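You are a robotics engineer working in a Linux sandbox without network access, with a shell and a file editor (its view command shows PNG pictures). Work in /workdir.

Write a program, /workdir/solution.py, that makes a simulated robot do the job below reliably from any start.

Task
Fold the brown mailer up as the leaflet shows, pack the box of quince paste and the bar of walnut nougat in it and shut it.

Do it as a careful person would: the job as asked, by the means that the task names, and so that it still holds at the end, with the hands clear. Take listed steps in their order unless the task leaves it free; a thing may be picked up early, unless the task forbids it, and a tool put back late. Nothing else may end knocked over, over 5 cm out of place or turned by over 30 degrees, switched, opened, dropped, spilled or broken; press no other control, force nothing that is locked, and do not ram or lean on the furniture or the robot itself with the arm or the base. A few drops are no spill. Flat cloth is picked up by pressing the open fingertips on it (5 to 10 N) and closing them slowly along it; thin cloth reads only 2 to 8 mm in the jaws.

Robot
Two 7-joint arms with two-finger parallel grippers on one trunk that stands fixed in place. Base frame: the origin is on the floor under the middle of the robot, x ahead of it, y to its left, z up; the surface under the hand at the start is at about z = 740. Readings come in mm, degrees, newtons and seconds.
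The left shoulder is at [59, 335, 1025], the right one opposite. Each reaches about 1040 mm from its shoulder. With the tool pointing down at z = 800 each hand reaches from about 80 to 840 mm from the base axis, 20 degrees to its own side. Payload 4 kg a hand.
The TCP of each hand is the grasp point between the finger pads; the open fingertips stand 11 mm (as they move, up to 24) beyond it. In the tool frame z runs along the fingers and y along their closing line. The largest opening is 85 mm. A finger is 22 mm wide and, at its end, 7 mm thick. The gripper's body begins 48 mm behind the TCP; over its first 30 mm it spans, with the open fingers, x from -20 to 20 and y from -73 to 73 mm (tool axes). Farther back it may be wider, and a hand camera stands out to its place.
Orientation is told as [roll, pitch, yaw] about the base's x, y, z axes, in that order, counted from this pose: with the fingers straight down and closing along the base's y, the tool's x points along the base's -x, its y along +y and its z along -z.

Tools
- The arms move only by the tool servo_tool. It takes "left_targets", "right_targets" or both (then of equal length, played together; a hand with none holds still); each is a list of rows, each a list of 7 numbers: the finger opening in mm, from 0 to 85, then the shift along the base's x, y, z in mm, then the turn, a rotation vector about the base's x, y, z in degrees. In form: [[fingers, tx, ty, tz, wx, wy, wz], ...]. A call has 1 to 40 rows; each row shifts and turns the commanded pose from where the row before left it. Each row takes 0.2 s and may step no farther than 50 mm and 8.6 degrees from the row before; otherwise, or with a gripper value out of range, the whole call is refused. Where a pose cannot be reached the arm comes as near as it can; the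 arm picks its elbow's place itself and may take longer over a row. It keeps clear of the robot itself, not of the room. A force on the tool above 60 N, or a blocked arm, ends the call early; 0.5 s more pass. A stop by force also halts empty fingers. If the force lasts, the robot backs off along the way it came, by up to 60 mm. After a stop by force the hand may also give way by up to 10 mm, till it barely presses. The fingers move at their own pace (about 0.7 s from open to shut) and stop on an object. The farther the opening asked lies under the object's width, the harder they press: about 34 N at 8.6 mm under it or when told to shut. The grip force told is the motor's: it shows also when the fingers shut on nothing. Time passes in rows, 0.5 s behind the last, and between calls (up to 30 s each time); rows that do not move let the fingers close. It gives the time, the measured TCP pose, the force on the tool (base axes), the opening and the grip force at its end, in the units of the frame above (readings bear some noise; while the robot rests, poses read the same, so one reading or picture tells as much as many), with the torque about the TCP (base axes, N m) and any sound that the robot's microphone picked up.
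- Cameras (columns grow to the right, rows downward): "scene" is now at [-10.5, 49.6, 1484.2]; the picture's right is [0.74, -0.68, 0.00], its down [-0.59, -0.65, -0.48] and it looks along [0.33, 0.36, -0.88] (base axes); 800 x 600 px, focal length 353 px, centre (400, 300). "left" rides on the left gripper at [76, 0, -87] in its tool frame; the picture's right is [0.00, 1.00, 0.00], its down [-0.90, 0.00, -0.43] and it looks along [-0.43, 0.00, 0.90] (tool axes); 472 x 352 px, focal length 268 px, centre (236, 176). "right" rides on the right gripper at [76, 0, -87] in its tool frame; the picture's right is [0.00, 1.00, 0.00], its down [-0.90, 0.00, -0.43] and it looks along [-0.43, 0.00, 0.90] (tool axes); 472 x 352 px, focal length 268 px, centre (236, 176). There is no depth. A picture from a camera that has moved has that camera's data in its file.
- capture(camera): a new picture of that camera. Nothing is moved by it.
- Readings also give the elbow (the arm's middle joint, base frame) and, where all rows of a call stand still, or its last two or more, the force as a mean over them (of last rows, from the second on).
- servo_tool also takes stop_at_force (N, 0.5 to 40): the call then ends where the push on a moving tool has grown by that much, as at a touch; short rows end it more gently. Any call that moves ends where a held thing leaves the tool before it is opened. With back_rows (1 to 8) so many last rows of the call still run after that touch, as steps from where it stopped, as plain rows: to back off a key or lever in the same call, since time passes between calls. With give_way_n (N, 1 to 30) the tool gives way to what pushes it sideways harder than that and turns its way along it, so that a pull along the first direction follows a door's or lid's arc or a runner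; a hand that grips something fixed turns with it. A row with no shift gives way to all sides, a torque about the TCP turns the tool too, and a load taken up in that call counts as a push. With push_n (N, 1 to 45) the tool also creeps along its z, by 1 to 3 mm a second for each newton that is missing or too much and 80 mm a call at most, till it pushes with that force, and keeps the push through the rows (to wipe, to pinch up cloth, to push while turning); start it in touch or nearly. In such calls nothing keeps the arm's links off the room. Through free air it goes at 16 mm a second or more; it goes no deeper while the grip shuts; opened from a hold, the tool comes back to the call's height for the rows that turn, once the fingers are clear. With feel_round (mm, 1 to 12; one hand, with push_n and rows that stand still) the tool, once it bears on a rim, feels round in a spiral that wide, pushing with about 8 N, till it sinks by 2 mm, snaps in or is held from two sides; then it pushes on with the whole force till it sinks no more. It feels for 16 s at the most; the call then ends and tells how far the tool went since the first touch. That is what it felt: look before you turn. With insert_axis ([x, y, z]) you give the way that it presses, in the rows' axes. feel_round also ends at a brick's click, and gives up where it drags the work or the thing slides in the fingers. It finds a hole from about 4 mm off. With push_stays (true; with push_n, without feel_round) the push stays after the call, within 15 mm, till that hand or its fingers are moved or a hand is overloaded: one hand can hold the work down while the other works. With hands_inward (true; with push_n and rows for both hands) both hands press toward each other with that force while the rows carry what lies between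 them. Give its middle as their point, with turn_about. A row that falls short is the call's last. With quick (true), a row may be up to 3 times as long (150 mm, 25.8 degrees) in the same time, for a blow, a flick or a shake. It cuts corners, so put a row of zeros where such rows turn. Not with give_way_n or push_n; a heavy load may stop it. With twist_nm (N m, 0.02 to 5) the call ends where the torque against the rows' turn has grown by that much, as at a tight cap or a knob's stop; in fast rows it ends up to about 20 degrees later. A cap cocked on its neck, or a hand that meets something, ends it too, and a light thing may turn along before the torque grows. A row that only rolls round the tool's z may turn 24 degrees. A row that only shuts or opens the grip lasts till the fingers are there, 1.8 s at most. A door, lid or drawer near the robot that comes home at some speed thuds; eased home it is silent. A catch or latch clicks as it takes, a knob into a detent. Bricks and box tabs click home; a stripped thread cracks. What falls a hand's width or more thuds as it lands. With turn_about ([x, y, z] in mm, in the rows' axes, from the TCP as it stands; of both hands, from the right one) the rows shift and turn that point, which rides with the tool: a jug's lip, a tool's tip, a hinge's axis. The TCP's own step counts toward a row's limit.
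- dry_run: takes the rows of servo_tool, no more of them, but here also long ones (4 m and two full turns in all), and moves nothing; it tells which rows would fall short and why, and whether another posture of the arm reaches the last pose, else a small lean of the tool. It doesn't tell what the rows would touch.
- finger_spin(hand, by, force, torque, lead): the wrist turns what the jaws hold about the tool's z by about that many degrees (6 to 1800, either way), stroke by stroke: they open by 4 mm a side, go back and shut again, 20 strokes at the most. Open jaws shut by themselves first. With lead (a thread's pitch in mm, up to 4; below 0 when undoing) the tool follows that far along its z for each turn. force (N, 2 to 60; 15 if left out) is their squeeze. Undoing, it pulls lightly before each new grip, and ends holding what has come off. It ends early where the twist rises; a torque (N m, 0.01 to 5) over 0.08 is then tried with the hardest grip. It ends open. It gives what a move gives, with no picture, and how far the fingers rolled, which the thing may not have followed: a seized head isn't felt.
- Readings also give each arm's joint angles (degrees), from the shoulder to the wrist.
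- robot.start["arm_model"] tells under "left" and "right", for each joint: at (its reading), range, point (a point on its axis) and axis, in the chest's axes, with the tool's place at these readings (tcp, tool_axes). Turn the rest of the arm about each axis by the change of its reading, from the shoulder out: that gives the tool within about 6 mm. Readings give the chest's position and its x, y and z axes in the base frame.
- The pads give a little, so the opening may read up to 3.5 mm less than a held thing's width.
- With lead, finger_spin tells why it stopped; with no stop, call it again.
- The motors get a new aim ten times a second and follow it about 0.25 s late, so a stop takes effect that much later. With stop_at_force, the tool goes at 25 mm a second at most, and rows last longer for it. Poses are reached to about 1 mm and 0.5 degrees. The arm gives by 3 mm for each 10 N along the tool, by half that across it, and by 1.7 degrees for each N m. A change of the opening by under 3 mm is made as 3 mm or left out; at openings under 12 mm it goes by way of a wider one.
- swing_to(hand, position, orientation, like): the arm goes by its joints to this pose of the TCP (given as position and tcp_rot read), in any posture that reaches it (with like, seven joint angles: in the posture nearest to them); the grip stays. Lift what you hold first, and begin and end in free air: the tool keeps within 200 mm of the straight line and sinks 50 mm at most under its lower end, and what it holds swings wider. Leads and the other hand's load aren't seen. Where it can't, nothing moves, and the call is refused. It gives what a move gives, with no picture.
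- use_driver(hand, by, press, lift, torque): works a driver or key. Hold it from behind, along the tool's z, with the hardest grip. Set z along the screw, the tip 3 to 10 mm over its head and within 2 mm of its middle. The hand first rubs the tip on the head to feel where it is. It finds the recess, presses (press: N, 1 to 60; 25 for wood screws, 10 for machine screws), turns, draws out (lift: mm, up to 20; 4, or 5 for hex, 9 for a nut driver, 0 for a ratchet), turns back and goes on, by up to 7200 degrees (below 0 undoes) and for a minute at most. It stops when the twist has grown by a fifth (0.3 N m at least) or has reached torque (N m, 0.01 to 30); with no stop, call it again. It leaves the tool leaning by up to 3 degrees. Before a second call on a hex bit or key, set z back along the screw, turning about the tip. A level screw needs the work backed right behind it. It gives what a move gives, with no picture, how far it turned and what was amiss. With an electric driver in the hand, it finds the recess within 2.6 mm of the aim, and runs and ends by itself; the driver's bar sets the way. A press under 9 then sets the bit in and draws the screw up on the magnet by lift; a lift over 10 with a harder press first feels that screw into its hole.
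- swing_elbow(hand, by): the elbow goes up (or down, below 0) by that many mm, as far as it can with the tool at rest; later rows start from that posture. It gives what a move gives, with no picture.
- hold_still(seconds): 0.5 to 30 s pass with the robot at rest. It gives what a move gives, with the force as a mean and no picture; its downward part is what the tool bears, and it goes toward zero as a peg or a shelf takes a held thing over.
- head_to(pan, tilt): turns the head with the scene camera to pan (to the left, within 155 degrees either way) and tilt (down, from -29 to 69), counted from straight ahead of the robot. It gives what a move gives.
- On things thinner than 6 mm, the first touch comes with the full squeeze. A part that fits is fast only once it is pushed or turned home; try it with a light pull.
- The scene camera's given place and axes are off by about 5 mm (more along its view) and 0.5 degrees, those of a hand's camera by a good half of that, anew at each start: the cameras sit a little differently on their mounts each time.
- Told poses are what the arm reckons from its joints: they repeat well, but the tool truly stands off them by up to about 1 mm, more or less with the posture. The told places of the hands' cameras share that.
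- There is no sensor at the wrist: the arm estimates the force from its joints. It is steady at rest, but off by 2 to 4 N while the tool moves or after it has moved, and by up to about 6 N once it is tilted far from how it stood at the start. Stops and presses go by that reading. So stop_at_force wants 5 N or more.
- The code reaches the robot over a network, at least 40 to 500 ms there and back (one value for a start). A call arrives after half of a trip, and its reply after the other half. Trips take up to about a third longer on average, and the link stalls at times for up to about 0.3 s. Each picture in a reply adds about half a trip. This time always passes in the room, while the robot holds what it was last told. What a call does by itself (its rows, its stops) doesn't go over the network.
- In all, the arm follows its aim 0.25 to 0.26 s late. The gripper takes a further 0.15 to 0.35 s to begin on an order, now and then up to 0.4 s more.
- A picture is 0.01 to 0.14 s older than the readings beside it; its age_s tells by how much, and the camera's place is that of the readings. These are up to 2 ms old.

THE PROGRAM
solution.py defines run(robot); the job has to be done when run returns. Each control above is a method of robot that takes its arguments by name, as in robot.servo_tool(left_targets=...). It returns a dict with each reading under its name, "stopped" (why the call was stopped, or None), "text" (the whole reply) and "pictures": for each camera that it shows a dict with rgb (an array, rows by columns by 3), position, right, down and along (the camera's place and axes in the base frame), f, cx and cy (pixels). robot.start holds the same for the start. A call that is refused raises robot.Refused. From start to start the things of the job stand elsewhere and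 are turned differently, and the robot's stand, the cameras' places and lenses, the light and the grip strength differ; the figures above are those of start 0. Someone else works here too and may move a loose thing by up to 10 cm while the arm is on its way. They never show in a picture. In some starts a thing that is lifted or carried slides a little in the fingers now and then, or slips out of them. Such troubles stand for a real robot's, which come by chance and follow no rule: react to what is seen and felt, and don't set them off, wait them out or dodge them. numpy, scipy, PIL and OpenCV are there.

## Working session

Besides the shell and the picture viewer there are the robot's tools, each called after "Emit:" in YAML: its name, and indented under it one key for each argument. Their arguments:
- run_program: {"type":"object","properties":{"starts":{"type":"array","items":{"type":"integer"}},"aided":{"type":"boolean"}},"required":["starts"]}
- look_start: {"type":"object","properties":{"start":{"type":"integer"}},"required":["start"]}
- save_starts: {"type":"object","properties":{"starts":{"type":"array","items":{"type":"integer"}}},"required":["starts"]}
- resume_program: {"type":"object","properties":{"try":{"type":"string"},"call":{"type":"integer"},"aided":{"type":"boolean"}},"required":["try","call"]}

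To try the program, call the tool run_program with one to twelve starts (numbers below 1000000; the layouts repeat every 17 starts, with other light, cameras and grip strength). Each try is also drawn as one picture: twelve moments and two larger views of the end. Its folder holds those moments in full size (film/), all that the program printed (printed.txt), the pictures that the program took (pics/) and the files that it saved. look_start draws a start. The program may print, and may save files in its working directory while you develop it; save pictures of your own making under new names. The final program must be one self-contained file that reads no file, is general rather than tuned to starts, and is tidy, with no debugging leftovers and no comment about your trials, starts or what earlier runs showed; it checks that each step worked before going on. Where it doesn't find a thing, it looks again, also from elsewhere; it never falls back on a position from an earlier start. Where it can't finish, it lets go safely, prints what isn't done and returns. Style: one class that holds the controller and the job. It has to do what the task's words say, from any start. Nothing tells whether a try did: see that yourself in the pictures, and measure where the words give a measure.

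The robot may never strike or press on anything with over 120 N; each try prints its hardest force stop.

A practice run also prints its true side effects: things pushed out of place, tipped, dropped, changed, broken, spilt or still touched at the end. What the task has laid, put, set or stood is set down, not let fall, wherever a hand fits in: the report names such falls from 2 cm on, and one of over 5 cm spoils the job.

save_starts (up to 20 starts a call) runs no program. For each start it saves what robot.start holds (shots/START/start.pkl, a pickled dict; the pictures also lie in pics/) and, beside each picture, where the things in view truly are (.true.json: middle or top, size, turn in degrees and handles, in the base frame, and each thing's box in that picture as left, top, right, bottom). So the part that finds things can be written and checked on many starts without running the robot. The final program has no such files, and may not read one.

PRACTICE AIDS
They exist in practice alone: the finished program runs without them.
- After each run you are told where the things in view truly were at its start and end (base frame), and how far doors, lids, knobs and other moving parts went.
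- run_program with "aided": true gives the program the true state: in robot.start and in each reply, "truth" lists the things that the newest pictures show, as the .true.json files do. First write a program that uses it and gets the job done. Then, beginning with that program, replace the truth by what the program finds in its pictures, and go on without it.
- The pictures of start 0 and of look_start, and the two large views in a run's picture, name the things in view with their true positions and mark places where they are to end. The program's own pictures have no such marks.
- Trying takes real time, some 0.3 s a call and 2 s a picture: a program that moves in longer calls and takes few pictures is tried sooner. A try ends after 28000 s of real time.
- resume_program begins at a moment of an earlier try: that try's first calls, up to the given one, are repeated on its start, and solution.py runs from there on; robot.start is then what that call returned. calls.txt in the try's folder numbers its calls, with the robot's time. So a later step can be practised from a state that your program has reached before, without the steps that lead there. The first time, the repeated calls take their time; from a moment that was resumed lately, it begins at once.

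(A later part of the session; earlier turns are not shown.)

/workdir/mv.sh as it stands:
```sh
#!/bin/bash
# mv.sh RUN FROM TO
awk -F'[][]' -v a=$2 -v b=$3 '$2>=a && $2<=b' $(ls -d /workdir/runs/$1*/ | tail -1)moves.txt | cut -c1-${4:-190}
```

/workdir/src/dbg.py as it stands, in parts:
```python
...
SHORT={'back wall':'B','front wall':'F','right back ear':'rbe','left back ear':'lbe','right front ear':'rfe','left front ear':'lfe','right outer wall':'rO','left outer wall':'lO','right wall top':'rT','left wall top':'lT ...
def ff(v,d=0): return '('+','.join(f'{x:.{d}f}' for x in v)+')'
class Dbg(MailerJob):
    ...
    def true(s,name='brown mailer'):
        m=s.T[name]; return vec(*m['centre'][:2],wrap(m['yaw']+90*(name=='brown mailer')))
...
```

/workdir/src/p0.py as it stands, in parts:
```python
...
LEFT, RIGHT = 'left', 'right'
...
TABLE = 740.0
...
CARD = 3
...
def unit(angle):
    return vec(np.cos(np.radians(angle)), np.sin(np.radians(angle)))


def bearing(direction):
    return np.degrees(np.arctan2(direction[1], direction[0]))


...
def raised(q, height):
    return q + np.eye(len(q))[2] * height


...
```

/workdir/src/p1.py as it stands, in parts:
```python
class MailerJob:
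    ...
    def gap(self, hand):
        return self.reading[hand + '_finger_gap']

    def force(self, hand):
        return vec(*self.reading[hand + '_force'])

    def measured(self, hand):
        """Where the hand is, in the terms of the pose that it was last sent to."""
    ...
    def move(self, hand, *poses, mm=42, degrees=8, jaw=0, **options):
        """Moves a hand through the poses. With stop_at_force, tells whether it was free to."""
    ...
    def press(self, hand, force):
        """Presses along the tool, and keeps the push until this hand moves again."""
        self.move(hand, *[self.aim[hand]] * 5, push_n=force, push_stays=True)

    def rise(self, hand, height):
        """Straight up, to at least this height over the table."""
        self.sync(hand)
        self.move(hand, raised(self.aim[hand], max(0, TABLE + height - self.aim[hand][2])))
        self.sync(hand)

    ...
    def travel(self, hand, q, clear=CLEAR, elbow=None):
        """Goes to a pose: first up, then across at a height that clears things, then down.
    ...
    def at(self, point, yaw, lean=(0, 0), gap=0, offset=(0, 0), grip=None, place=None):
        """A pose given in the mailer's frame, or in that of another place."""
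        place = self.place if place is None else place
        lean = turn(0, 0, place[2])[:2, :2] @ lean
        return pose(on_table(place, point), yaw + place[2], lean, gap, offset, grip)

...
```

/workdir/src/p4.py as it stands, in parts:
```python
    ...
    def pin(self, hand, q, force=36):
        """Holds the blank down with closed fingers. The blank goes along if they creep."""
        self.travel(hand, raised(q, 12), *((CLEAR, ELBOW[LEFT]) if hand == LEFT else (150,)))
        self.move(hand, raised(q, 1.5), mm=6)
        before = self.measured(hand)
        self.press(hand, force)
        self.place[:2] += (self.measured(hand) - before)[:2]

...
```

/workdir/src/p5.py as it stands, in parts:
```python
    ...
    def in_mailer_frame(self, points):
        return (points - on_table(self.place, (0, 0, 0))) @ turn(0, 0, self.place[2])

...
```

Emit:
run_program:
  starts: [45]
  aided: true

```text
start 45: the program ran to its end; ended at 822 s after 251 calls; force stops 1, the hardest at 63 N; side effects: gift tray was pushed out of place; picture: runs/078_start45/film.png
truly, at the start (base frame, mm): brown mailer middle [404.0, 635.0, 741.0], turned -120.0 degrees; box of quince paste middle [386.0, 152.0, 753.0], turned 49.0 degrees; brown mailer inside top [408.0, 633.0, 743.0], turned -120.0 degrees; bar of walnut nougat middle [457.0, 253.0, 753.0], turned 60.0 degrees; brown mailer back wall middle [481.0, 590.0, 741.0], turned to -0.0 degrees (shut 90.0, open 0.0); walnut sweets tray middle [425.0, 208.0, 746.0], turned -35.0 degrees; brown mailer lid middle [557.0, 545.0, 741.0], turned to -0.0 degrees (shut 90.0, open 0.0); brown mailer right back ear middle [422.0, 491.0, 741.0], turned to 0.0 degrees (shut 90.0, open 0.0); brown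 mailer left back ear middle [538.0, 690.0, 741.0], turned to 0.0 degrees (shut 90.0, open 0.0); brown mailer right outer wall middle [341.0, 526.0, 741.0], turned to -0.0 degrees (shut 90.0, open 0.0); brown mailer right lid wing middle [503.0, 454.0, 741.0], turned to 0.0 degrees (shut 90.0, open 0.0); brown mailer left outer wall middle [468.0, 743.0, 741.0], turned to -0.0 degrees (shut 90.0, open 0.0); brown mailer left lid wing middle [610.0, 637.0, 741.0], turned to 0.0 degrees (shut 90.0, open 0.0); brown mailer front wall middle [328.0, 679.0, 741.0], turned to 0.0 degrees (shut 90.0, open 0.0); brown mailer right wall top middle [322.0, 495.0, 741.0], turned to 0.0 degrees (shut 90.0, open 0.0); brown mailer left wall top middle [486.0, 774.0, 741.0], turned to 0.0 degrees (shut 90.0, open 0.0)
truly, at the end (base frame, mm): brown mailer middle [414.0, 271.0, 741.0], turned -90.0 degrees; box of quince paste middle [702.0, 9.0, 753.0], turned -6.0 degrees; brown mailer inside top [418.0, 271.0, 743.0], turned -90.0 degrees; bar of walnut nougat middle [826.0, 9.0, 753.0], turned 5.0 degrees; brown mailer right inner wall middle [415.0, 147.0, 825.0], turned to 65.1 degrees (shut 90.0, open 0.0); brown mailer right lid wing middle [552.0, 166.0, 827.0], turned to -1.2 degrees (shut 90.0, open 0.0); brown mailer right back ear middle [467.0, 177.0, 781.0], turned to 80.8 degrees (shut 90.0, open 0.0); brown mailer lid middle [551.0, 272.0, 827.0], turned to -21.1 degrees (shut 90.0, open 0.0); brown mailer right front ear middle [378.0, 177.0, 776.0], turned to 82.1 degrees (shut 90.0, open 0.0); brown mailer right outer wall middle [414.0, 157.0, 766.0], turned to 49.8 degrees (shut 90.0, open 0.0); brown mailer tuck flap middle [621.0, 273.0, 873.0], turned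 to -6.3 degrees (shut 90.0, open 0.0); brown mailer front wall middle [352.0, 270.0, 773.0], turned to 81.3 degrees (shut 90.0, open 0.0); brown mailer back wall middle [488.0, 272.0, 769.0], turned to 56.3 degrees (shut 90.0, open 0.0); brown mailer left lid wing middle [550.0, 378.0, 828.0], turned to 1.2 degrees (shut 90.0, open 0.0); brown mailer left front ear middle [376.0, 363.0, 776.0], turned to 84.0 degrees (shut 90.0, open 0.0); brown mailer left back ear middle [467.0, 370.0, 781.0], turned to 70.1 degrees (shut 90.0, open 0.0)
truly, parts that move: brown mailer back wall turns from 90 (shut) to 0 (open) degrees: -0 at the start, -0 to 143.8 on the way, 56.3 at the end; brown mailer lid turns from 90 (shut) to 0 (open) degrees: -0 at the start, -53.6 to 35.9 on the way, -21.1 at the end; brown mailer right back ear turns from 90 (shut) to 0 (open) degrees: 0 at the start, -17.8 to 150.3 on the way, 80.8 at the end; brown mailer left back ear turns from 90 (shut) to 0 (open) degrees: 0 at the start, -17.8 to 146.7 on the way, 70.1 at the end; brown mailer right outer wall turns from 90 (shut) to 0 (open) degrees: -0 at the start, -0 to 95.5 on the way, 49.8 at the end; brown mailer right lid wing turns from 90 (shut) to 0 (open) degrees: 0 at the start, -2.5 to 0.1 on the way, -1.2 at the end; brown mailer left outer wall turns from 90 (shut) to 0 (open) degrees: -0 at the start, -0 to 1.2 on the way, 0.2 at the end; brown mailer left lid wing turns from 90 (shut) to 0 (open) degrees: 0 at the start, -0.2 to 6.6 on the way, 1.2 at the end
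[10] spots | d(-1,3,-0) (253.2,-72.4,406.2,245.0,0.0)
[55] calibrated | d(0.5,1.3,0.0) (-2.6,-2.8,4.4,-0.1,0.1,-0.0)
[77] check | d(0.9,-0.4,0.1) F0 lfe0 SEEN F-0 lfe1
[77] RETRY fold the front wall
[99] check | d(0.8,0.6,-0.1) F81 lfe-22 SEEN F81 lfe-15
A try to fold the back wall broke off: the lid is not in the jaws
[132] check | d(0.7,-0.3,0.1) B-0 F81 L0 SEEN B0 L-0 F82 T-1
[132] RETRY fold the back wall
[168] check | d(0.6,-0.1,-0.6) B69 F81 L-16 T-6 SEEN B69 L-16 F81 T-5
[189] check | d(0.3,-0.8,-0.7) B60 F75 lbe76 lfe84 L-18 SEEN lbe77 lfe79 F76 B60 L-17
[210] check | d(0.3,1.9,0.2) B54 F68 rbe81 rfe82 L-22 SEEN rbe79 rfe77 F69 B55 L-23
[236] latch_side_wall:986 r(28.8,-82.0,67.6) F(-0,-6,4) g27.6/14 | d(-0,5,1) F92 rbe90 lbe70 rfe90 lfe84 rO90 rT8 rI106 !!stopped in row 9 (right hand): the force on the tool passed its limit at 63 N (the reading
A try to lock the right wall broke off: stopped in row 9 (right hand): the force on the tool passed its limit at 63 N (the readings are from after the stop); the commanded pose is now the measured one
[251] check | d(0.4,1.6,-0.5) B56 F81 rO50 rI65 L-21 SEEN rO51 rI77 F81 B58 L-22
GAVE UP could not lock the right wall
```

```bash
cd /workdir; ./mv.sh 078 55 68 120; echo; ./mv.sh 078 83 90 120;  echo; ./mv.sh 078 104 117 120; echo; ./mv.sh 078 139 146 120; echo; ./mv.sh 078 168 240 150
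```

```text
[55] calibrated | d(0.5,1.3,0.0) (-2.6,-2.8,4.4,-0.1,0.1,-0.0)
[55] ---- fold the front wall
[56] swing l(45.3,-29.9,353.1) F(-0,-2,-0) g85.2/0 | d(0,1,0) (-17,35,-62,66,21,107,-126)
[57] pin:779 l(41.7,-30.2,14.5) F(-2,-1,0) g0.0/29 | d(0,1,0) 
[58] pin:780 l(41.7,-29.9,4.0) F(-1,-1,-2) g0.0/29 | d(0,1,0) 
[59] pin:782 l(42.1,-30.2,2.3) F(-0,2,37) g0.0/29 | d(0,1,0) 
[60] swing r(-129.4,-30.1,310.9) F(-0,-1,1) g0.0/31 | d(0,1,0) (63,43,-19,40,13,99,102)
[61] fold_front_wall:817 r(-128.1,-29.7,100.3) F(-0,-1,0) g0.0/32 | d(0,1,0) 
[62] lift_edge:794 r(-128.9,-29.4,9.6) F(-0,-1,0) g0.0/31 | d(0,1,0) 
[63] lift_edge:795 r(-128.3,-30.1,0.1) F(-0,-2,5) g0.0/32 | d(0,1,0) 
[64] lift_edge:799 r(-122.1,-28.7,0.0) F(-15,-2,5) g0.0/29 | d(0,1,0) 
[64] edge | d(0,1,0) (0.1,65.6,12.1)
[65] lift_edge:805 r(-97.5,-29.5,40.9) F(-3,0,0) g0.0/31 | d(0,1,0) 
[66] fold_front_wall:820 r(-128.4,-30.6,3.9) F(-1,-1,2) g0.0/32 | d(1,1,0) 
[67] fold_front_wall:821 r(-72.7,-30.3,47.4) F(-0,-0,1) g0.0/31 | d(1,1,0) 
[68] fold_front_wall:823 r(-19.2,-29.9,27.2) F(-2,-1,-1) g0.0/31 | d(1,1,0) 

[83] fold_front_wall:817 r(-129.2,-29.8,100.6) F(-1,-1,1) g0.0/31 | d(0,-0,0) 
[84] lift_edge:794 r(-129.9,-30.1,9.8) F(-2,0,1) g0.0/31 | d(0,-0,0) 
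[85] lift_edge:795 r(-129.6,-29.9,-0.0) F(-2,-2,5) g0.0/32 | d(0,-0,0) 
[86] lift_edge:799 r(-122.4,-29.4,-0.1) F(-15,-3,8) g0.0/29 | d(0,-0,0) 
[86] edge | d(0,-0,0) (-0.0,65.9,12.4)
[87] lift_edge:805 r(-107.8,-29.5,41.5) F(-12,-3,4) g0.0/29 | d(0,-0,0) F40
[88] fold_front_wall:820 r(-128.7,-30.0,4.6) F(-1,-2,1) g0.0/31 | d(2,-1,0) F16
[89] fold_front_wall:821 r(-76.1,-29.3,48.2) F(-5,-0,1) g0.0/29 | d(2,-1,0) F73
[90] fold_front_wall:823 r(-20.8,-28.4,33.6) F(-4,-4,9) g0.0/29 | d(2,-1,0) F139 rfe-7 lfe-7

[104] pin:779 r(-22.4,-10.1,16.5) F(-1,-1,-0) g0.0/32 | d(1,1,-0) 
[105] pin:780 r(-22.0,-10.4,6.0) F(-1,-2,-1) g0.0/32 | d(1,1,-0) 
[106] pin:782 r(-19.1,-6.5,4.5) F(-10,-12,32) g0.0/29 | d(3,3,-0) 
[107] fold_back_wall:852 l(297.8,-9.1,151.0) F(1,-2,1) g0.0/32 | d(-0,-1,-0) 
[108] lift_edge:794 l(298.4,-10.1,10.5) F(2,-2,0) g0.0/31 | d(-0,-1,-0) 
[109] lift_edge:795 l(297.9,-9.8,-0.6) F(0,-1,3) g0.0/31 | d(-0,-1,-0) 
[110] lift_edge:799 l(289.4,-9.7,0.8) F(16,-2,1) g0.0/29 | d(-0,-1,-0) 
[110] edge | d(-0,-1,-0) (-0.6,232.9,8.4)
[112] lift_edge:805 l(252.6,-10.8,104.3) F(0,-2,-0) g0.0/31 | d(-0,-0,-0) 
[113] fold_back_wall:856 l(297.5,-10.3,3.3) F(-1,-3,0) g0.0/31 | d(0,-0,-0) 
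[114] fold_back_wall:857 l(187.4,-11.4,169.9) F(1,-2,-2) g0.0/31 | d(0,-0,-0) 
[115] fold_back_wall:859 l(276.7,-10.5,199.7) F(-0,-3,-1) g0.0/31 | d(0,-0,-0) 
[116] swing l(235.0,109.7,192.4) F(-0,-2,-1) g0.0/31 | d(0,-0,-0) (-20,55,-52,50,37,100,-105)
[117] fold_back_wall:862 l(236.8,110.2,199.5) F(-0,-1,-2) g70.0/0 | d(0,-0,-0) 

[139] fold_back_wall:852 l(297.3,-10.3,150.8) F(-1,-1,1) g0.0/31 | d(0,-0,0) 
[140] lift_edge:794 l(298.5,-9.7,9.7) F(-1,-1,-0) g0.0/31 | d(0,-0,0) 
[141] lift_edge:795 l(298.4,-9.5,-0.5) F(-2,-2,4) g0.0/32 | d(0,-0,0) 
[142] lift_edge:799 l(289.5,-8.3,-0.2) F(13,-2,-0) g0.0/28 | d(-1,1,0) 
[142] edge | d(-1,1,0) (-0.5,233.0,8.5)
[144] lift_edge:805 l(256.2,-8.6,104.9) F(6,-0,-1) g0.0/29 | d(-1,1,0) B6 L28 T8
[145] fold_back_wall:856 l(297.6,-10.6,3.5) F(1,-2,-0) g0.0/31 | d(-0,1,0) L9
[146] fold_back_wall:857 l(188.2,-9.3,169.6) F(1,0,-0) g0.0/29 | d(-0,1,0) B27 L36 T5

[168] check | d(0.6,-0.1,-0.6) B69 F81 L-16 T-6 SEEN B69 L-16 F81 T-5
[168] ---- fold the left ears
[169] swing l(0.4,229.5,309.5) F(1,-4,-0) g85.2/0 | d(1,-0,-1) lbe-7(-77,51,-70,73,4,98,-166)
[170] fold_ears:909 l(-0.5,219.5,159.9) F(-0,-2,-1) g0.0/28 | d(1,-0,-1) lbe-7
[171] swing r(-15.4,-9.9,258.8) F(-2,-1,1) g0.0/32 | d(1,-0,-1) lbe-7(60,54,-14,27,19,97,112)
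[172] pin:779 r(-14.5,-10.1,16.8) F(-0,-1,0) g0.0/31 | d(1,-0,-1) rbe-7 lbe-7
[173] pin:780 r(-14.5,-9.8,6.3) F(0,-2,0) g0.0/31 | d(1,-0,-1) rbe-7 lbe-7
[174] pin:782 r(-13.0,-7.3,3.8) F(-7,-12,33) g0.0/29 | d(2,1,-1) rbe-7 lbe-7
[175] fold_ear:901 l(106.3,118.0,15.3) F(1,3,-2) g0.0/28 | d(2,-2,-2) B72 rbe-7 lbe-7
[176] fold_ear:902 l(45.2,57.6,37.9) F(-0,-2,-2) g0.0/28 | d(2,-2,-2) B60 rbe-7 lbe147
[177] fold_ear:903 l(51.1,154.4,104.9) F(0,-3,-2) g0.0/28 | d(2,-2,-2) B60 rbe-7 lbe76
[178] fold_ear:901 l(-105.5,114.9,20.8) F(1,-4,-2) g0.0/28 | d(2,-2,-2) B60 rbe-7 lbe76
[179] fold_ear:902 l(-38.9,57.7,35.7) F(2,-3,-2) g0.0/28 | d(2,-2,-2) B60 F75 rbe-7 lbe76 lfe162
[180] fold_ear:903 l(-46.9,154.9,103.6) F(2,-2,-4) g0.0/28 | d(2,-1,-2) B60 F75 rbe-7 lbe76 lfe84
[181] park_right:334 r(-12.1,-13.0,105.2) F(-1,-3,-1) g0.0/31 | d(2,-2,-2) B60 F75 rbe-7 lbe76 lfe84
[182] park_right:335 r(-6.4,-163.1,106.2) F(-2,-1,-1) g0.0/31 | d(2,-2,-2) F75 rbe-7 lbe76 lfe84
[183] park_right:336 r(-6.7,-162.7,309.3) F(0,-1,-1) g0.0/32 | d(2,-2,-2) B60 F75 lbe76 lfe84
[184] swing r(-50.8,-742.2,309.8) F(-2,0,-1) g0.0/31 | d(2,-2,-2) B60 F75 lbe76 lfe84(-105,10,-86,100,10,79,127)
[185] park_right:336 r(-49.9,-742.0,310.2) F(-3,0,-1) g0.0/32 | d(2,-2,-2) B60 F75 lbe76 lfe84
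[186] look:566 l(-47.0,155.3,300.2) F(0,-2,-4) g0.0/28 | d(2,-2,-2) B60 F75 lbe76 lfe84
[187] swing l(10.5,25.2,286.2) F(-1,-1,-3) g0.0/28 | d(2,-2,-2) B60 F75 rbe-7 lbe76 lfe84(-48,29,-84,95,29,83,-126)
[188] look:566 l(8.9,24.9,299.9) F(1,-0,-2) g85.2/0 | d(2,-2,-2) B60 F75 rbe-7 lbe76 lfe84
[189] check | d(0.3,-0.8,-0.7) B60 F75 lbe76 lfe84 L-18 SEEN lbe77 lfe79 F76 B60 L-17
[189] ---- fold the right ears
[190] swing l(-5.0,49.8,313.7) F(0,-2,-2) g85.2/0 | d(0,-1,-1) rbe-7 lfe84(-56,28,-88,95,28,85,-122)
[191] pin:779 l(-4.6,50.6,15.2) F(1,-1,-2) g0.0/30 | d(0,-1,-1) rbe-7 lfe84
[192] pin:780 l(-4.3,50.4,3.7) F(1,-1,1) g0.0/30 | d(0,-1,-1) rbe-7 lfe84
[193] pin:782 l(-3.8,51.2,2.2) F(-5,1,37) g0.0/29 | d(0,-1,-1) rbe-7 lfe84
[194] swing r(-1.8,-221.0,310.3) F(0,-1,-1) g0.0/31 | d(-0,-2,-1) rbe-7 lfe84(-18,17,-50,107,-38,42,173)
[195] fold_ears:913 r(0.2,-221.2,159.5) F(-0,0,0) g0.0/31 | d(-0,-2,-1) lfe84
[196] fold_ear:901 r(110.7,-118.8,7.8) F(1,-7,-1) g0.0/31 | d(2,-1,1) B67 rbe-7 lfe84 rW-2
[197] fold_ear:902 r(50.9,-58.9,38.8) F(-1,-1,0) g0.0/29 | d(2,-1,1) B54 rbe150 lfe84 L-22
[198] fold_ear:903 r(56.7,-155.8,105.0) F(0,-2,-1) g0.0/32 | d(2,-1,1) B54 rbe81 lfe84
[199] fold_ear:901 r(-105.0,-114.0,15.4) F(1,-0,-0) g0.0/31 | d(2,-1,1) B54 rbe81 lfe84
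[200] fold_ear:902 r(-42.1,-58.6,36.2) F(1,-2,-1) g0.0/29 | d(2,-1,1) B54 F68 rbe81 rfe158 lfe84
[201] fold_ear:903 r(-48.6,-155.2,103.4) F(-0,-0,-1) g0.0/31 | d(2,-1,1) B54 F68 rbe81 rfe82 lfe84
[202] park_right:334 r(-48.8,-155.1,130.6) F(1,-0,-1) g0.0/32 | d(2,-1,1) B54 F68 rbe81 rfe82 lfe84
[203] park_right:335 r(-39.8,-304.1,130.6) F(-0,0,1) g0.0/30 | d(2,-1,1) B54 F68 rbe81 rfe82 lfe84 L-22
[204] park_right:336 r(-40.2,-304.6,309.7) F(0,-1,-2) g0.0/31 | d(2,-1,1) B54 F68 rbe81 rfe82 lfe84 L-22
[205] swing r(-39.9,-742.6,309.8) F(-0,-2,1) g0.0/31 | d(2,-1,1) B54 F68 rbe81 rfe82 lfe84 L-22(-104,11,-85,100,11,80,127)
[206] park_right:336 r(-40.0,-743.6,309.9) F(-0,-2,1) g0.0/31 | d(2,-1,1) B54 F68 rbe81 rfe82 lfe84 L-22
[207] look:566 l(-5.8,49.8,287.2) F(-0,-1,-1) g0.0/31 | d(2,-1,1) B54 F68 rbe81 rfe82 lfe84 L-22
[208] swing l(10.5,-24.1,286.6) F(-0,-1,-3) g0.0/31 | d(2,-1,1) B54 F68 rbe81 rfe82 lfe84 L-22(-39,32,-85,94,32,85,44)
[209] look:566 l(9.9,-25.9,299.9) F(-0,-1,-2) g76.0/0 | d(2,-1,1) B54 F68 rbe81 rfe82 lfe84 L-22
[210] check | d(0.3,1.9,0.2) B54 F68 rbe81 rfe82 L-22 SEEN rbe79 rfe77 F69 B55 L-23
[210] ---- lock the right wall
[211] swing l(-4.4,50.7,313.3) F(1,-1,-2) g85.2/0 | d(0,2,0) rfe82 lfe84(-55,28,-87,95,28,84,-122)
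[212] pin:779 l(-5.4,49.7,14.9) F(1,-2,0) g0.0/31 | d(0,2,0) rfe82 lfe84
[213] pin:780 l(-5.6,49.9,4.7) F(2,-3,-2) g0.0/32 | d(0,2,0) rfe82 lfe84
[214] pin:782 l(-5.2,50.1,2.1) F(-5,0,36) g0.0/29 | d(0,2,0) rfe82 lfe84
[215] swing r(0.1,-238.9,310.4) F(-2,-2,0) g0.0/31 | d(-0,2,0) rfe82 lfe84(29,27,-28,69,12,87,123)
[216] fold_side_wall:1028 r(0.5,-241.0,119.2) F(-1,-1,0) g0.0/32 | d(-0,2,0) rfe82 lfe84
[217] lift_edge:794 r(0.1,-236.0,9.0) F(-1,-2,1) g0.0/31 | d(-0,2,0) rfe82 lfe84
[218] lift_edge:795 r(0.4,-236.5,0.1) F(-1,-2,5) g0.0/31 | d(-0,2,0) rfe82 lfe84
[219] lift_edge:799 r(1.4,-224.5,0.1) F(-1,-11,8) g0.0/31 | d(-0,2,0) rfe82 lfe84
[220] lift_edge:799 r(1.2,-224.3,-0.2) F(-1,-16,9) g0.0/31 | d(-0,2,0) rfe82 lfe84
[220] edge | d(-0,2,0) rfe82 lfe84(0.1,131.1,9.8)
[221] lift_edge:805 r(1.5,-203.3,46.8) F(-2,-12,8) g0.0/31 | d(-0,2,0) rfe82 lfe84 rT10 rI38
[222] crease_side_wall:941 r(0.3,-236.5,2.3) F(-1,-1,0) g0.0/31 | d(-0,2,0) rfe82 lfe84 rI15
[223] crease_side_wall:942 r(0.2,-168.4,80.2) F(-1,-2,1) g0.0/31 | d(1,2,0) rfe82 lfe84 rO28 rT12 rI40
[224] crease_side_wall:944 r(-0.7,-79.6,100.2) F(0,-2,1) g40.4/0 | d(1,2,0) rbe83 rfe85 lfe84 rO80 rT10 rI39
[225] crease_side_wall:946 r(-0.7,-56.7,75.2) F(-2,-2,4) g48.8/1 | d(1,2,0) rbe99 rfe104 lfe84 rO96 rT16 rI66
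[226] crease_side_wall:948 r(-0.6,-61.9,67.4) F(-2,-0,9) g39.6/1 | d(1,2,0) rbe97 rfe101 lfe84 rO94 rT14 rI88
[227] crease_side_wall:950 r(-0.7,-77.9,167.6) F(-1,-0,-1) g60.4/0 | d(1,2,0) rfe82 lfe84 rO50 rT4 rI45
[228] hold_ears:958 l(-1.1,96.0,121.4) F(1,-1,-0) g66.0/0 | d(1,2,0) rfe82 lfe84 rO49 rT4 rI45
[229] hold_ears:959 l(0.0,96.1,61.0) F(1,-2,2) g66.8/0 | d(1,2,0) F75 lbe75 rfe82 lfe84 rO49 rT4 rI45
[230] hold_ears:960 l(1.1,95.7,40.1) F(1,-1,13) g12.4/4 | d(-0,2,0) B52 F92 lbe70 lfe83 rO48 rT4 rI45
[231] hold_ears:961 l(1.8,95.8,39.6) F(1,-0,21) g12.4/5 | d(-0,2,0) B52 F92 lbe70 lfe83 rO48 rT4 rI45
[232] latch_side_wall:982 r(27.8,-131.7,36.5) F(1,-0,-1) g56.8/1 | d(-0,2,0) F92 lbe70 rfe88 lfe83 rO59 rT6 rI60
[233] latch_side_wall:983 r(27.6,-94.3,53.5) F(1,-0,1) g56.8/0 | d(-0,2,0) B52 F92 rbe90 lbe70 rfe90 lfe84 rO90 rT10 rI78
[234] latch_side_wall:984 r(27.8,-90.8,61.4) F(-3,1,11) g37.2/12 | d(-0,2,0) F92 rbe89 lbe70 rfe90 lfe84 rO90 rT5 rI103
[235] latch_side_wall:985 r(27.3,-89.3,65.3) F(-9,-13,45) g34.4/18 | d(-0,2,0) F92 rbe90 lbe70 rfe92 lfe84 rO90 rT7 rI104
[236] latch_side_wall:986 r(28.8,-82.0,67.6) F(-0,-6,4) g27.6/14 | d(-0,5,1) F92 rbe90 lbe70 rfe90 lfe84 rO90 rT8 rI106 !!stopped in row 9 (right hand
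[237] withdraw:345 l(3.9,96.3,42.4) F(2,-2,3) g10.0/0 | d(1,9,1) F92 rbe90 lbe70 rfe90 lfe85 rO90 rT5 rI109
[238] withdraw:347 l(2.8,95.5,44.1) F(2,-1,5) g26.4/0 | d(-1,11,3) F92 rbe90 lbe70 rfe90 lfe86 rO90 rT5 rI109
[239] withdraw:348 l(2.0,96.4,268.0) F(1,-1,-1) g25.6/0 | d(-1,11,3) F92 rbe90 lbe70 rfe90 lfe84 rO90 rT5 rI110
[240] withdraw:345 r(30.4,-80.1,71.7) F(-0,-2,7) g17.6/13 | d(-1,11,3) F85 rbe90 lbe70 rfe90 lfe84 rO90 rT5 rI110
```

```bash
cd /workdir; sed -n 54,57p runs/078*/calls.txt | cut -c1-150; cat > ex/n1.py <<'P'
def job(c):
    c.pin(LEFT, c.at((42, -30, CARD), -90, (15, 0)))
    def finger(x, z, lean=0, y=-30): return c.at((-56.5 - x, y, z), 0, (-lean, 0), offset=(-11, 0))
    c.travel(RIGHT, finger(72, 100), 0)
    def F(): return c.T['brown mailer front wall']['now']
    def one(push,mm,lean=0,down=2.5,top=12,step=False,y=-30):
        lift=22*np.sin(np.radians(max(lean,0)))
        c.move(RIGHT,finger(73,12,lean,y),finger(73,6,lean,y),finger(73,-down+lift,lean,y),mm=5)
        g=c.measured(RIGHT)[2]-TABLE
        c.move(RIGHT,finger(65.5-push,g-down+.5,lean,y),mm=3); z0=c.measured(RIGHT)[2]-TABLE; f=c.force(RIGHT); a0=F()
        out=''
        for a in ((2,4,6,9,12) if step else (top,)):
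            c.move(RIGHT,finger(*((65.5-push)*unit(a)+(0,g)),lean,y),mm=mm); z=c.measured(RIGHT)[2]-TABLE
            out+=f' z{z:.1f} F{F():.1f} slip{z-g-64.5*np.sin(np.radians(F())):.1f} f{c.force(RIGHT)[0]:.0f};'
        print(f'push{push} mm{mm} lean{lean} down{down} y{y} g{g:.1f} z0={z0:.1f} F0={a0:.1f} f{ff(f)}',out)
        c.move(RIGHT,finger(73,14,lean,y),mm=8)
    one(11,2.5); one(11,2.5); one(11,2.5,step=True); one(11,1); one(11,6); one(7,2.5); one(15,2.5); one(11,2.5,3); one(11,2.5,-3); one(11,2.5,down=5); one(11,2.5,y=-55); one(11,2.5)
P
./mk n1 078 55
```

```text
54 173.9 s servo_tool
55 174.4 s capture
56 185.9 s swing_to
57 188.8 s servo_tool
```

Emit:
resume_program:
  try: "078_start45"
  call: 55
  aided: true

```text
start 45: the program ran to its end; ended at 308 s after 58 calls; force stops 0; side effects: gift tray was pushed out of place; gift is still touched; picture: runs/079_start45/film.png
truly, at the start (base frame, mm): brown mailer middle [404.0, 635.0, 741.0], turned -120.0 degrees; box of quince paste middle [386.0, 152.0, 753.0], turned 49.0 degrees; brown mailer inside top [408.0, 633.0, 743.0], turned -120.0 degrees; bar of walnut nougat middle [457.0, 253.0, 753.0], turned 60.0 degrees; brown mailer back wall middle [481.0, 590.0, 741.0], turned to -0.0 degrees (shut 90.0, open 0.0); walnut sweets tray middle [425.0, 208.0, 746.0], turned -35.0 degrees; brown mailer lid middle [557.0, 545.0, 741.0], turned to -0.0 degrees (shut 90.0, open 0.0); brown mailer right back ear middle [422.0, 491.0, 741.0], turned to 0.0 degrees (shut 90.0, open 0.0); brown mailer left back ear middle [538.0, 690.0, 741.0], turned to 0.0 degrees (shut 90.0, open 0.0); brown mailer right outer wall middle [341.0, 526.0, 741.0], turned to -0.0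 degrees (shut 90.0, open 0.0); brown mailer right lid wing middle [503.0, 454.0, 741.0], turned to 0.0 degrees (shut 90.0, open 0.0); brown mailer left outer wall middle [468.0, 743.0, 741.0], turned to -0.0 degrees (shut 90.0, open 0.0); brown mailer left lid wing middle [610.0, 637.0, 741.0], turned to 0.0 degrees (shut 90.0, open 0.0); brown mailer front wall middle [328.0, 679.0, 741.0], turned to 0.0 degrees (shut 90.0, open 0.0); brown mailer right wall top middle [322.0, 495.0, 741.0], turned to 0.0 degrees (shut 90.0, open 0.0); brown mailer left wall top middle [486.0, 774.0, 741.0], turned to 0.0 degrees (shut 90.0, open 0.0)
truly, at the end (base frame, mm): brown mailer middle [405.0, 249.0, 741.0], turned -92.0 degrees; box of quince paste middle [702.0, 9.0, 753.0], turned -6.0 degrees; brown mailer inside top [409.0, 249.0, 743.0], turned -92.0 degrees; bar of walnut nougat middle [826.0, 9.0, 753.0], turned 5.0 degrees; brown mailer back wall middle [494.0, 246.0, 742.0], turned to 0.0 degrees (shut 90.0, open 0.0); brown mailer front wall middle [316.0, 253.0, 742.0], turned to 0.5 degrees (shut 90.0, open 0.0); brown mailer right back ear middle [488.0, 131.0, 742.0], turned to 0.0 degrees (shut 90.0, open 0.0); brown mailer right front ear middle [313.0, 138.0, 742.0], turned to 0.0 degrees (shut 90.0, open 0.0); brown mailer right outer wall middle [400.0, 124.0, 742.0], turned to 0.0 degrees (shut 90.0, open 0.0); brown mailer lid middle [581.0, 243.0, 742.0], turned to -0.0 degrees (shut 90.0, open 0.0); brown mailer right wall top middle [398.0, 88.0, 742.0], turned to -0.0 degrees (shut 90.0, open 0.0); brown mailer right lid wing middle [577.0, 137.0, 742.0], turned to 0.1 degrees (shut 90.0, open 0.0); brown mailer left back ear middle [497.0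, 361.0, 742.0], turned to 0.1 degrees (shut 90.0, open 0.0); brown mailer left front ear middle [322.0, 368.0, 742.0], turned to 0.0 degrees (shut 90.0, open 0.0); brown mailer left outer wall middle [410.0, 375.0, 742.0], turned to 0.0 degrees (shut 90.0, open 0.0); brown mailer right inner wall middle [397.0, 52.0, 742.0], turned to 0.0 degrees (shut 90.0, open 0.0)
truly, parts that move: brown mailer back wall turns from 90 (shut) to 0 (open) degrees: -0 at the start, -0 to -0 on the way, 0 at the end; brown mailer lid turns from 90 (shut) to 0 (open) degrees: -0 at the start, -0 to -0 on the way, -0 at the end; brown mailer right back ear turns from 90 (shut) to 0 (open) degrees: 0 at the start, 0 to 0 on the way, 0 at the end; brown mailer left back ear turns from 90 (shut) to 0 (open) degrees: 0 at the start, 0 to 0.1 on the way, 0.1 at the end; brown mailer right outer wall turns from 90 (shut) to 0 (open) degrees: -0 at the start, -0 to -0 on the way, 0 at the end; brown mailer right lid wing turns from 90 (shut) to 0 (open) degrees: 0 at the start, 0 to 0.1 on the way, 0.1 at the end; brown mailer left outer wall turns from 90 (shut) to 0 (open) degrees: -0 at the start, -0 to -0 on the way, 0 at the end; brown mailer left lid wing turns from 90 (shut) to 0 (open) degrees: 0 at the start, 0 to 0.1 on the way, 0.1 at the end
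push11 mm2.5 lean0 down2.5 y-30 g-0.1 z0=-0.2 F0=0.0 f(-13,-4,5)  z9.0 F8.1 slip-0.1 f-12;
push11 mm2.5 lean0 down2.5 y-30 g0.1 z0=-0.1 F0=0.0 f(-12,-1,5)  z9.0 F8.0 slip-0.1 f-12;
push11 mm2.5 lean0 down2.5 y-30 g0.0 z0=0.0 F0=0.1 f(-12,-2,6)  z0.7 F0.6 slip-0.0 f-11; z2.3 F2.2 slip-0.2 f-11; z4.0 F3.6 slip-0.1 f-11; z6.6 F6.1 slip-0.3 f-11; z9.1 F8.1 slip-0.1 f-12;
push11 mm1 lean0 down2.5 y-30 g0.1 z0=-0.1 F0=0.1 f(-12,-2,4)  z10.1 F9.1 slip-0.3 f-9;
push11 mm6 lean0 down2.5 y-30 g0.2 z0=0.1 F0=-0.0 f(-11,-0,2)  z9.8 F8.7 slip-0.2 f-10;
push7 mm2.5 lean0 down2.5 y-30 g0.1 z0=-0.2 F0=-0.0 f(-7,-2,4)  z13.6 F0.9 slip12.5 f-2;
push15 mm2.5 lean0 down2.5 y-30 g0.2 z0=-0.1 F0=0.7 f(-16,-3,4)  z9.5 F9.1 slip-0.9 f-14;
push11 mm2.5 lean3 down2.5 y-30 g1.0 z0=0.8 F0=-0.0 f(-10,-2,5)  z12.6 F0.0 slip11.6 f1;
push11 mm2.5 lean-3 down2.5 y-30 g-0.0 z0=0.1 F0=-0.0 f(-9,-3,5)  z12.2 F0.2 slip12.0 f-2;
push11 mm2.5 lean0 down5 y-30 g0.2 z0=-0.3 F0=0.2 f(-10,-3,7)  z12.4 F0.5 slip11.6 f0;
push11 mm2.5 lean0 down2.5 y-55 g0.1 z0=-0.1 F0=0.5 f(-9,-1,4)  z10.3 F9.6 slip-0.5 f-10;
push11 mm2.5 lean0 down2.5 y-30 g-0.0 z0=0.2 F0=-0.0 f(-9,-2,1)  z13.9 F0.5 slip13.3 f-2;
```

```bash
cd /workdir; cat > ex/n2.py <<'P'
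def job(c):
    def A(*n): return [c.T['brown mailer '+k]['now'] for k in n]
    def one(h,finger,reach,length,push,top,names,mm=2.5,down=2.5):
        out=unit(bearing(finger(1,0)-finger(0,0)))
        c.move(h,finger(reach+8,12),finger(reach+8,6),finger(reach+8,-down),mm=5)
        g=c.measured(h)[2]-TABLE
        c.move(h,finger(reach-push,g-down+.5),mm=3); z0=c.measured(h)[2]-TABLE; f=c.force(h); a0=A(*names); lag=(c.measured(h)-c.aim[h])[:2]@out
        c.move(h,*[finger(*((reach-length,g)+(length-push)*unit(a))) for a in (top/2,top)],mm=mm); z=c.measured(h)[2]-TABLE
        print(f'push{push} mm{mm} down{down} g{g:.1f} z0={z0:.1f} lag{lag:.1f} f{f[:2]@out:.0f},{f[2]:.0f} A{ff(a0,1)} -> z{z:.1f} A{ff(A(*names),1)} f{c.force(h)[:2]@out:.0f},{c.force(h)[2]:.0f} d{ff(c.true()-c.place,1)}')
        c.move(h,finger(reach+8,max(z,14)),mm=8)
    c.pin(LEFT, c.at((42, -30, CARD), -90, (15, 0)))
    def finger(x, z): return c.at((-56.5 - x, -30, z), 0, offset=(-11, 0))
    c.travel(RIGHT, finger(72, 100), 0); print('front')
    for p in (14,14,17,17,20,20,14): one(RIGHT,finger,65.5,65.5,p,20,['front wall'])
    c.move(RIGHT,finger(72,100)); c.rise(LEFT,100); c.place=c.true()
    c.pin(LEFT, c.at((-5, 50, CARD), -90))
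    def finger(y,z): return c.at((0,-(93.2+y),z),0,offset=(0,6.5))
    c.travel(RIGHT,finger(142,100),0); print('side')
    for p in (14,17,20,23,17): one(RIGHT,finger,134.5,62,p,20,['right outer wall','right wall top','right inner wall'])
    c.move(RIGHT,finger(142,100)); c.rise(LEFT,100); c.place=c.true()
    def finger(x, z): return c.at((56.5 + x, -10, z), -360, offset=(11, 0))
    c.travel(LEFT, finger(200, 280), elbow=60)
    c.pin(RIGHT, c.at((-22, -10, 5), 0, (-12, 0))); c.move(LEFT, finger(241, 150)); print('lid')
    for p,mm,dn in ((9,2.5,2.5),(9,4,2.5),(9,4,4),(6,4,4),(12,4,4),(12,2.5,2.5),(15,4,4),(9,2.5,2.5)): one(LEFT,finger,233.5,233.5,p,8,['back wall','lid','tuck flap'],mm,dn)
P
./mk n2 078 55
```

```text
(no output)
```

Emit:
resume_program:
  try: "078_start45"
  call: 55
  aided: true

```text
start 45: the program ran to its end; ended at 449 s after 103 calls; force stops 0; side effects: gift tray was pushed out of place; gift is still touched; picture: runs/080_start45/film.png
truly, at the start (base frame, mm): brown mailer middle [404.0, 635.0, 741.0], turned -120.0 degrees; box of quince paste middle [386.0, 152.0, 753.0], turned 49.0 degrees; brown mailer inside top [408.0, 633.0, 743.0], turned -120.0 degrees; bar of walnut nougat middle [457.0, 253.0, 753.0], turned 60.0 degrees; brown mailer back wall middle [481.0, 590.0, 741.0], turned to -0.0 degrees (shut 90.0, open 0.0); walnut sweets tray middle [425.0, 208.0, 746.0], turned -35.0 degrees; brown mailer lid middle [557.0, 545.0, 741.0], turned to -0.0 degrees (shut 90.0, open 0.0); brown mailer right back ear middle [422.0, 491.0, 741.0], turned to 0.0 degrees (shut 90.0, open 0.0); brown mailer left back ear middle [538.0, 690.0, 741.0], turned to 0.0 degrees (shut 90.0, open 0.0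); brown mailer right outer wall middle [341.0, 526.0, 741.0], turned to -0.0 degrees (shut 90.0, open 0.0); brown mailer right lid wing middle [503.0, 454.0, 741.0], turned to 0.0 degrees (shut 90.0, open 0.0); brown mailer left outer wall middle [468.0, 743.0, 741.0], turned to -0.0 degrees (shut 90.0, open 0.0); brown mailer left lid wing middle [610.0, 637.0, 741.0], turned to 0.0 degrees (shut 90.0, open 0.0); brown mailer front wall middle [328.0, 679.0, 741.0], turned to 0.0 degrees (shut 90.0, open 0.0); brown mailer right wall top middle [322.0, 495.0, 741.0], turned to 0.0 degrees (shut 90.0, open 0.0); brown mailer left wall top middle [486.0, 774.0, 741.0], turned to 0.0 degrees (shut 90.0, open 0.0)
truly, at the end (base frame, mm): brown mailer middle [407.0, 262.0, 741.0], turned -93.0 degrees; brown mailer inside top [411.0, 262.0, 743.0], turned -93.0 degrees; bar of walnut nougat middle [826.0, 9.0, 753.0], turned 5.0 degrees; brown mailer front wall middle [318.0, 266.0, 742.0], turned to 0.1 degrees (shut 90.0, open 0.0); brown mailer tuck flap middle [667.0, 251.0, 742.0], turned to 1.2 degrees (shut 90.0, open 0.0); brown mailer back wall middle [496.0, 258.0, 742.0], turned to 0.1 degrees (shut 90.0, open 0.0); brown mailer right outer wall middle [401.0, 137.0, 742.0], turned to 0.0 degrees (shut 90.0, open 0.0); brown mailer right front ear middle [314.0, 151.0, 742.0], turned to 0.0 degrees (shut 90.0, open 0.0); brown mailer left outer wall middle [413.0, 388.0, 742.0], turned to 0.0 degrees (shut 90.0, open 0.0); brown mailer left front ear middle [325.0, 381.0, 742.0], turned to 0.0 degrees (shut 90.0, open 0.0); brown mailer lid middle [583.0, 254.0, 742.0], turned to -0.2 degrees (shut 90.0, open 0.0); brown mailer right back ear middle [489.0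, 144.0, 742.0], turned to 0.1 degrees (shut 90.0, open 0.0); brown mailer right wall top middle [400.0, 101.0, 742.0], turned to 0.2 degrees (shut 90.0, open 0.0); brown mailer left back ear middle [500.0, 373.0, 742.0], turned to 0.1 degrees (shut 90.0, open 0.0); brown mailer right lid wing middle [579.0, 148.0, 742.0], turned to 0.3 degrees (shut 90.0, open 0.0); brown mailer left wall top middle [414.0, 424.0, 742.0], turned to -0.0 degrees (shut 90.0, open 0.0)
truly, parts that move: brown mailer back wall turns from 90 (shut) to 0 (open) degrees: -0 at the start, -0 to 4.3 on the way, 0.1 at the end; brown mailer lid turns from 90 (shut) to 0 (open) degrees: -0 at the start, -0.3 to 9.2 on the way, -0.2 at the end; brown mailer right back ear turns from 90 (shut) to 0 (open) degrees: 0 at the start, 0 to 0.1 on the way, 0.1 at the end; brown mailer left back ear turns from 90 (shut) to 0 (open) degrees: 0 at the start, 0 to 0.1 on the way, 0.1 at the end; brown mailer right outer wall turns from 90 (shut) to 0 (open) degrees: -0 at the start, -0 to 0.3 on the way, 0 at the end; brown mailer right lid wing turns from 90 (shut) to 0 (open) degrees: 0 at the start, 0 to 0.3 on the way, 0.3 at the end; brown mailer left outer wall turns from 90 (shut) to 0 (open) degrees: -0 at the start, -0 to 0.1 on the way, 0 at the end; brown mailer left lid wing turns from 90 (shut) to 0 (open) degrees: 0 at the start, 0 to 0.1 on the way, 0.1 at the end
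front
push14 mm2.5 down2.5 g0.0 z0=0.1 lag14.7 f17,7 A(-0.0) -> z15.3 A(13.5) f17,1 d(-0.1,0.5,0.0)
push14 mm2.5 down2.5 g0.2 z0=0.1 lag14.3 f16,7 A(-0.0) -> z15.3 A(13.7) f16,1 d(0.9,0.5,0.0)
push17 mm2.5 down2.5 g-0.1 z0=-0.1 lag17.0 f20,8 A(-0.0) -> z13.7 A(12.2) f17,-0 d(2.9,0.5,-1.0)
push17 mm2.5 down2.5 g-0.1 z0=0.1 lag14.3 f17,9 A(-0.0) -> z13.8 A(12.3) f17,0 d(3.9,0.5,-1.0)
push20 mm2.5 down2.5 g-0.1 z0=-0.1 lag17.3 f21,7 A(-0.0) -> z12.7 A(11.4) f19,1 d(3.9,0.5,-1.0)
push20 mm2.5 down2.5 g-0.1 z0=-0.1 lag17.1 f18,8 A(-0.0) -> z13.2 A(11.7) f20,1 d(3.9,0.5,-1.0)
push14 mm2.5 down2.5 g-0.1 z0=-0.1 lag11.3 f12,7 A(-0.0) -> z13.9 A(12.5) f15,1 d(3.9,0.5,-1.0)
side
push14 mm2.5 down2.5 g0.1 z0=0.0 lag11.7 f19,11 A(0.0,-0.0,0.0) -> z14.7 A(-0.0,5.8,7.4) f19,4 d(-1.0,-0.2,0.0)
push17 mm2.5 down2.5 g-0.0 z0=-0.2 lag15.7 f23,10 A(0.3,0.4,0.6) -> z14.8 A(-0.0,6.7,8.1) f19,3 d(0.0,1.8,0.0)
push20 mm2.5 down2.5 g0.1 z0=0.1 lag15.3 f23,9 A(0.0,0.3,0.5) -> z14.3 A(-0.0,6.1,7.6) f19,3 d(0.0,4.8,0.0)
push23 mm2.5 down2.5 g0.1 z0=-0.2 lag15.9 f23,6 A(0.1,0.3,0.5) -> z13.5 A(-0.0,5.7,7.3) f21,4 d(1.0,6.8,0.0)
push17 mm2.5 down2.5 g0.1 z0=0.1 lag8.6 f11,2 A(-0.0,0.0,-0.0) -> z17.3 A(-0.0,7.3,8.3) f12,2 d(1.0,5.8,0.0)
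lid
push9 mm2.5 down2.5 g-0.5 z0=0.3 lag8.0 f14,-1 A(-0.0,0.3,-0.0) -> z33.1 A(1.7,7.8,3.7) f13,2 d(-1.5,-1.5,0.0)
push9 mm4 down2.5 g-0.5 z0=0.1 lag7.9 f14,-1 A(0.1,0.0,0.9) -> z33.0 A(2.2,7.6,3.4) f13,1 d(-1.5,-1.5,0.0)
push9 mm4 down4 g-0.4 z0=-0.4 lag8.1 f12,1 A(0.1,-0.1,0.9) -> z33.4 A(2.8,7.1,2.9) f11,-1 d(-0.5,-0.5,0.0)
push6 mm4 down4 g-0.6 z0=-0.5 lag5.0 f6,3 A(0.1,-0.1,1.0) -> z32.2 A(4.3,5.2,1.2) f7,-0 d(-0.5,-0.5,0.0)
push12 mm4 down4 g-0.6 z0=-0.3 lag9.5 f15,-1 A(0.1,-0.2,1.0) -> z33.7 A(2.1,7.8,3.8) f12,0 d(-2.5,0.5,0.0)
push12 mm2.5 down2.5 g-0.5 z0=1.0 lag9.4 f18,0 A(0.1,0.3,0.9) -> z33.0 A(0.2,9.2,6.7) f13,2 d(-2.5,0.5,0.0)
push15 mm4 down4 g-0.7 z0=-0.1 lag10.4 f19,-1 A(0.0,0.1,0.9) -> z33.7 A(0.8,9.0,5.7) f13,3 d(-4.5,1.5,0.0)
push9 mm2.5 down2.5 g-0.4 z0=-0.6 lag4.2 f7,1 A(0.1,-0.2,0.9) -> z31.5 A(3.7,5.6,1.4) f8,-2 d(-4.5,1.5,0.0)
```

```bash
cd /workdir; grep -h "held" runs/0[3-6]*/printed.txt | cut -c1-220 | head; grep -h "\] off" runs/03[6-9]*/printed.txt runs/04[01]*/printed.txt | grep "be=" | cut -c1-220 | head -12; r=$(grep -l "held" runs/0[3-6]*/printed.txt | tail -1); echo $r; cut -c1-200 $r | head -50
```

```text
[79] held | l(0.9,96.4,14.5) F(-0.2,0.6,1.5) g18.0/0.1 | m[-3, 3, 1] y4 t0 B=21 F=58 lfe=71 lW=7 rfe=79 rI=16 rT=1
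[8] held | l(2.2,97.3,45.0) F(-0.1,2.9,22.2) g11.6/0.1 | m[0, 0, 2] y0 t0 B=92 F=92 lbe=74 lfe=81 lW=1 L=-19 rI=15
[8] held | l(1.7,96.4,45.5) F(-1.1,3.1,22.3) g10.5/0.1 | m[0, 0, 2] y0 t0 B=92 F=92 lbe=75 lfe=81 lW=1 L=-19 rI=67 rW=-1 rT=10
[58] off | r(56.3,-154.9,106.2) F(-0.2,-0.6,-1.7) g0.0/27.6 | m[0, 4, 1] y2 t0 B=21 F=60 lfe=78 rbe=65
[30] off | l(49.8,155.3,104.4) F(-0.7,0.1,0.6) g0.0/27.2 | m[1, -1, 1] y-1 t0 B=63 F=81 lbe=76 lfe=-21 lW=1 L=-16 rbe=-6 rfe=-21
[33] off | l(-46.0,155.3,103.3) F(-1.6,0.9,2.1) g0.0/27.3 | m[1, -1, 1] y-1 t0 B=63 F=75 lbe=76 lfe=82 lW=1 L=-16 rbe=-6 rfe=-21
[43] off | r(51.1,-154.3,104.9) F(0.4,-1.5,0.3) g0.0/27.5 | m[2, 1, 1] y1 t0 B=61 F=75 lbe=76 lfe=81 rbe=75 rW=-1
[46] off | r(-46.7,-153.9,104.5) F(-0.1,-0.8,-0.3) g0.0/27.0 | m[2, 1, 1] y1 t0 B=61 F=68 lbe=76 lfe=81 rbe=75 rfe=80
runs/043_start0/printed.txt
[8] held | l(1.7,96.4,45.5) F(-1.1,3.1,22.3) g10.5/0.1 | m[0, 0, 2] y0 t0 B=92 F=92 lbe=75 lfe=81 lW=1 L=-19 rI=67 rW=-1 rT=10
calls 8
[10] flat | r(0.4,-60.6,73.2) F(1.8,-0.9,0.0) g46.9/0.4 | m[0, 0, 2] y0 t0 B=92 lbe=75 lfe=81 lW=1 rbe=89 rfe=89 rI=93 rW=-1 rO=73 rT=13
[11] down(88, 120, 10, 35, 1) | r(0.6,-67.7,56.4) F(-0.5,-3.9,4.8) g33.3/2.1 | m[0, 0, 1] y0 t0 B=92 lbe=76 lfe=81 lW=1 rbe=89 rfe=89 rI=112 rW=-1 rO=85 rT=11
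(left the tool)
[13] down(89, 132, 15) | r(0.4,-71.4,46.9) F(0.1,-1.2,2.1) g24.8/1.1 | m[0, 0, 1] y0 t0 B=92 lbe=76 lfe=81 lW=1 rbe=90 rfe=90 rI=127 rW=-1 rO=89 rT=15
[14] down(90, 125, 40) | r(0.5,-77.0,43.8) F(-1.1,-0.4,6.6) g18.4/3.6 | m[0, 0, 1] y0 t0 B=92 lbe=76 lfe=81 lW=1 rbe=90 rfe=90 rI=138 rW=-1 rO=90 rT=16
[15] down(90, 110, 62) | r(0.7,-78.5,42.5) F(-0.8,-0.2,9.3) g17.7/10.7 | m[0, 0, 1] y0 t0 B=92 lbe=76 lfe=81 lW=1 rbe=90 rfe=90 rI=137 rW=-1 rO=90 rT=19
[17] pinch | r(0.4,-82.2,40.7) F(-2.4,-1.5,13.1) g14.3/32.2 | m[0, 0, 1] y0 t0 B=92 lbe=76 lfe=81 lW=1 rbe=90 rfe=90 rI=133 rW=-1 rO=90 rT=32
[19] open | r(0.0,-88.7,32.3) F(-1.9,1.1,-0.4) g30.3/0.3 | m[0, 0, 2] y0 t0 B=92 F=92 lbe=76 lfe=81 lW=1 rfe=90 rI=129 rW=-1 rO=90 rT=30
[24] end | r(-0.3,-89.4,142.1) F(0.7,0.0,-1.1) g30.3/0.0 | m[-1, 0, 1] y0 t0 F=82 lbe=75 lfe=80 lW=1 lO=0 L=-19 rbe=76 rfe=81 rI=80 rW=-1 rO=51 rT=14 J[45, 47, -22, 64, 17, 72, 114]sw18
```

```bash
cd /workdir; cat > ex/n3.py <<'P'
def job(c):
    def A(): return ' '.join(f"{SHORT[k]}{c.T['brown mailer '+k]['now']:.0f}" for k in ('back wall','front wall','left back ear','left front ear'))
    def P(phi,r,y=99): 
        x,z=r*unit(phi)+(56.5,1.5); return c.at((0,y,z),-90,gap=2*x-7)
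    c.travel(LEFT,raised(P(100,66),60),elbow=45)
    for r in (63,59):
        c.move(LEFT,raised(P(100,66),60)); c.move(LEFT,P(100,74))
        for phi,rr in ((100,67),(100,r),(107,r),(114,r),(121,r),(128,r),(134,r)):
            c.move(LEFT,P(phi,rr),mm=3,jaw=4); m=c.in_mailer_frame(c.measured(LEFT)[:3]); print(phi,rr,ff(m,1),ff(c.force(LEFT)),c.gap(LEFT),A())
        c.press(LEFT,22); print('press',ff(c.in_mailer_frame(c.measured(LEFT)[:3]),1),A())
        c.rise(LEFT,120); print(A())
P
./mk n3 078 210
```

```text
(no output)
```

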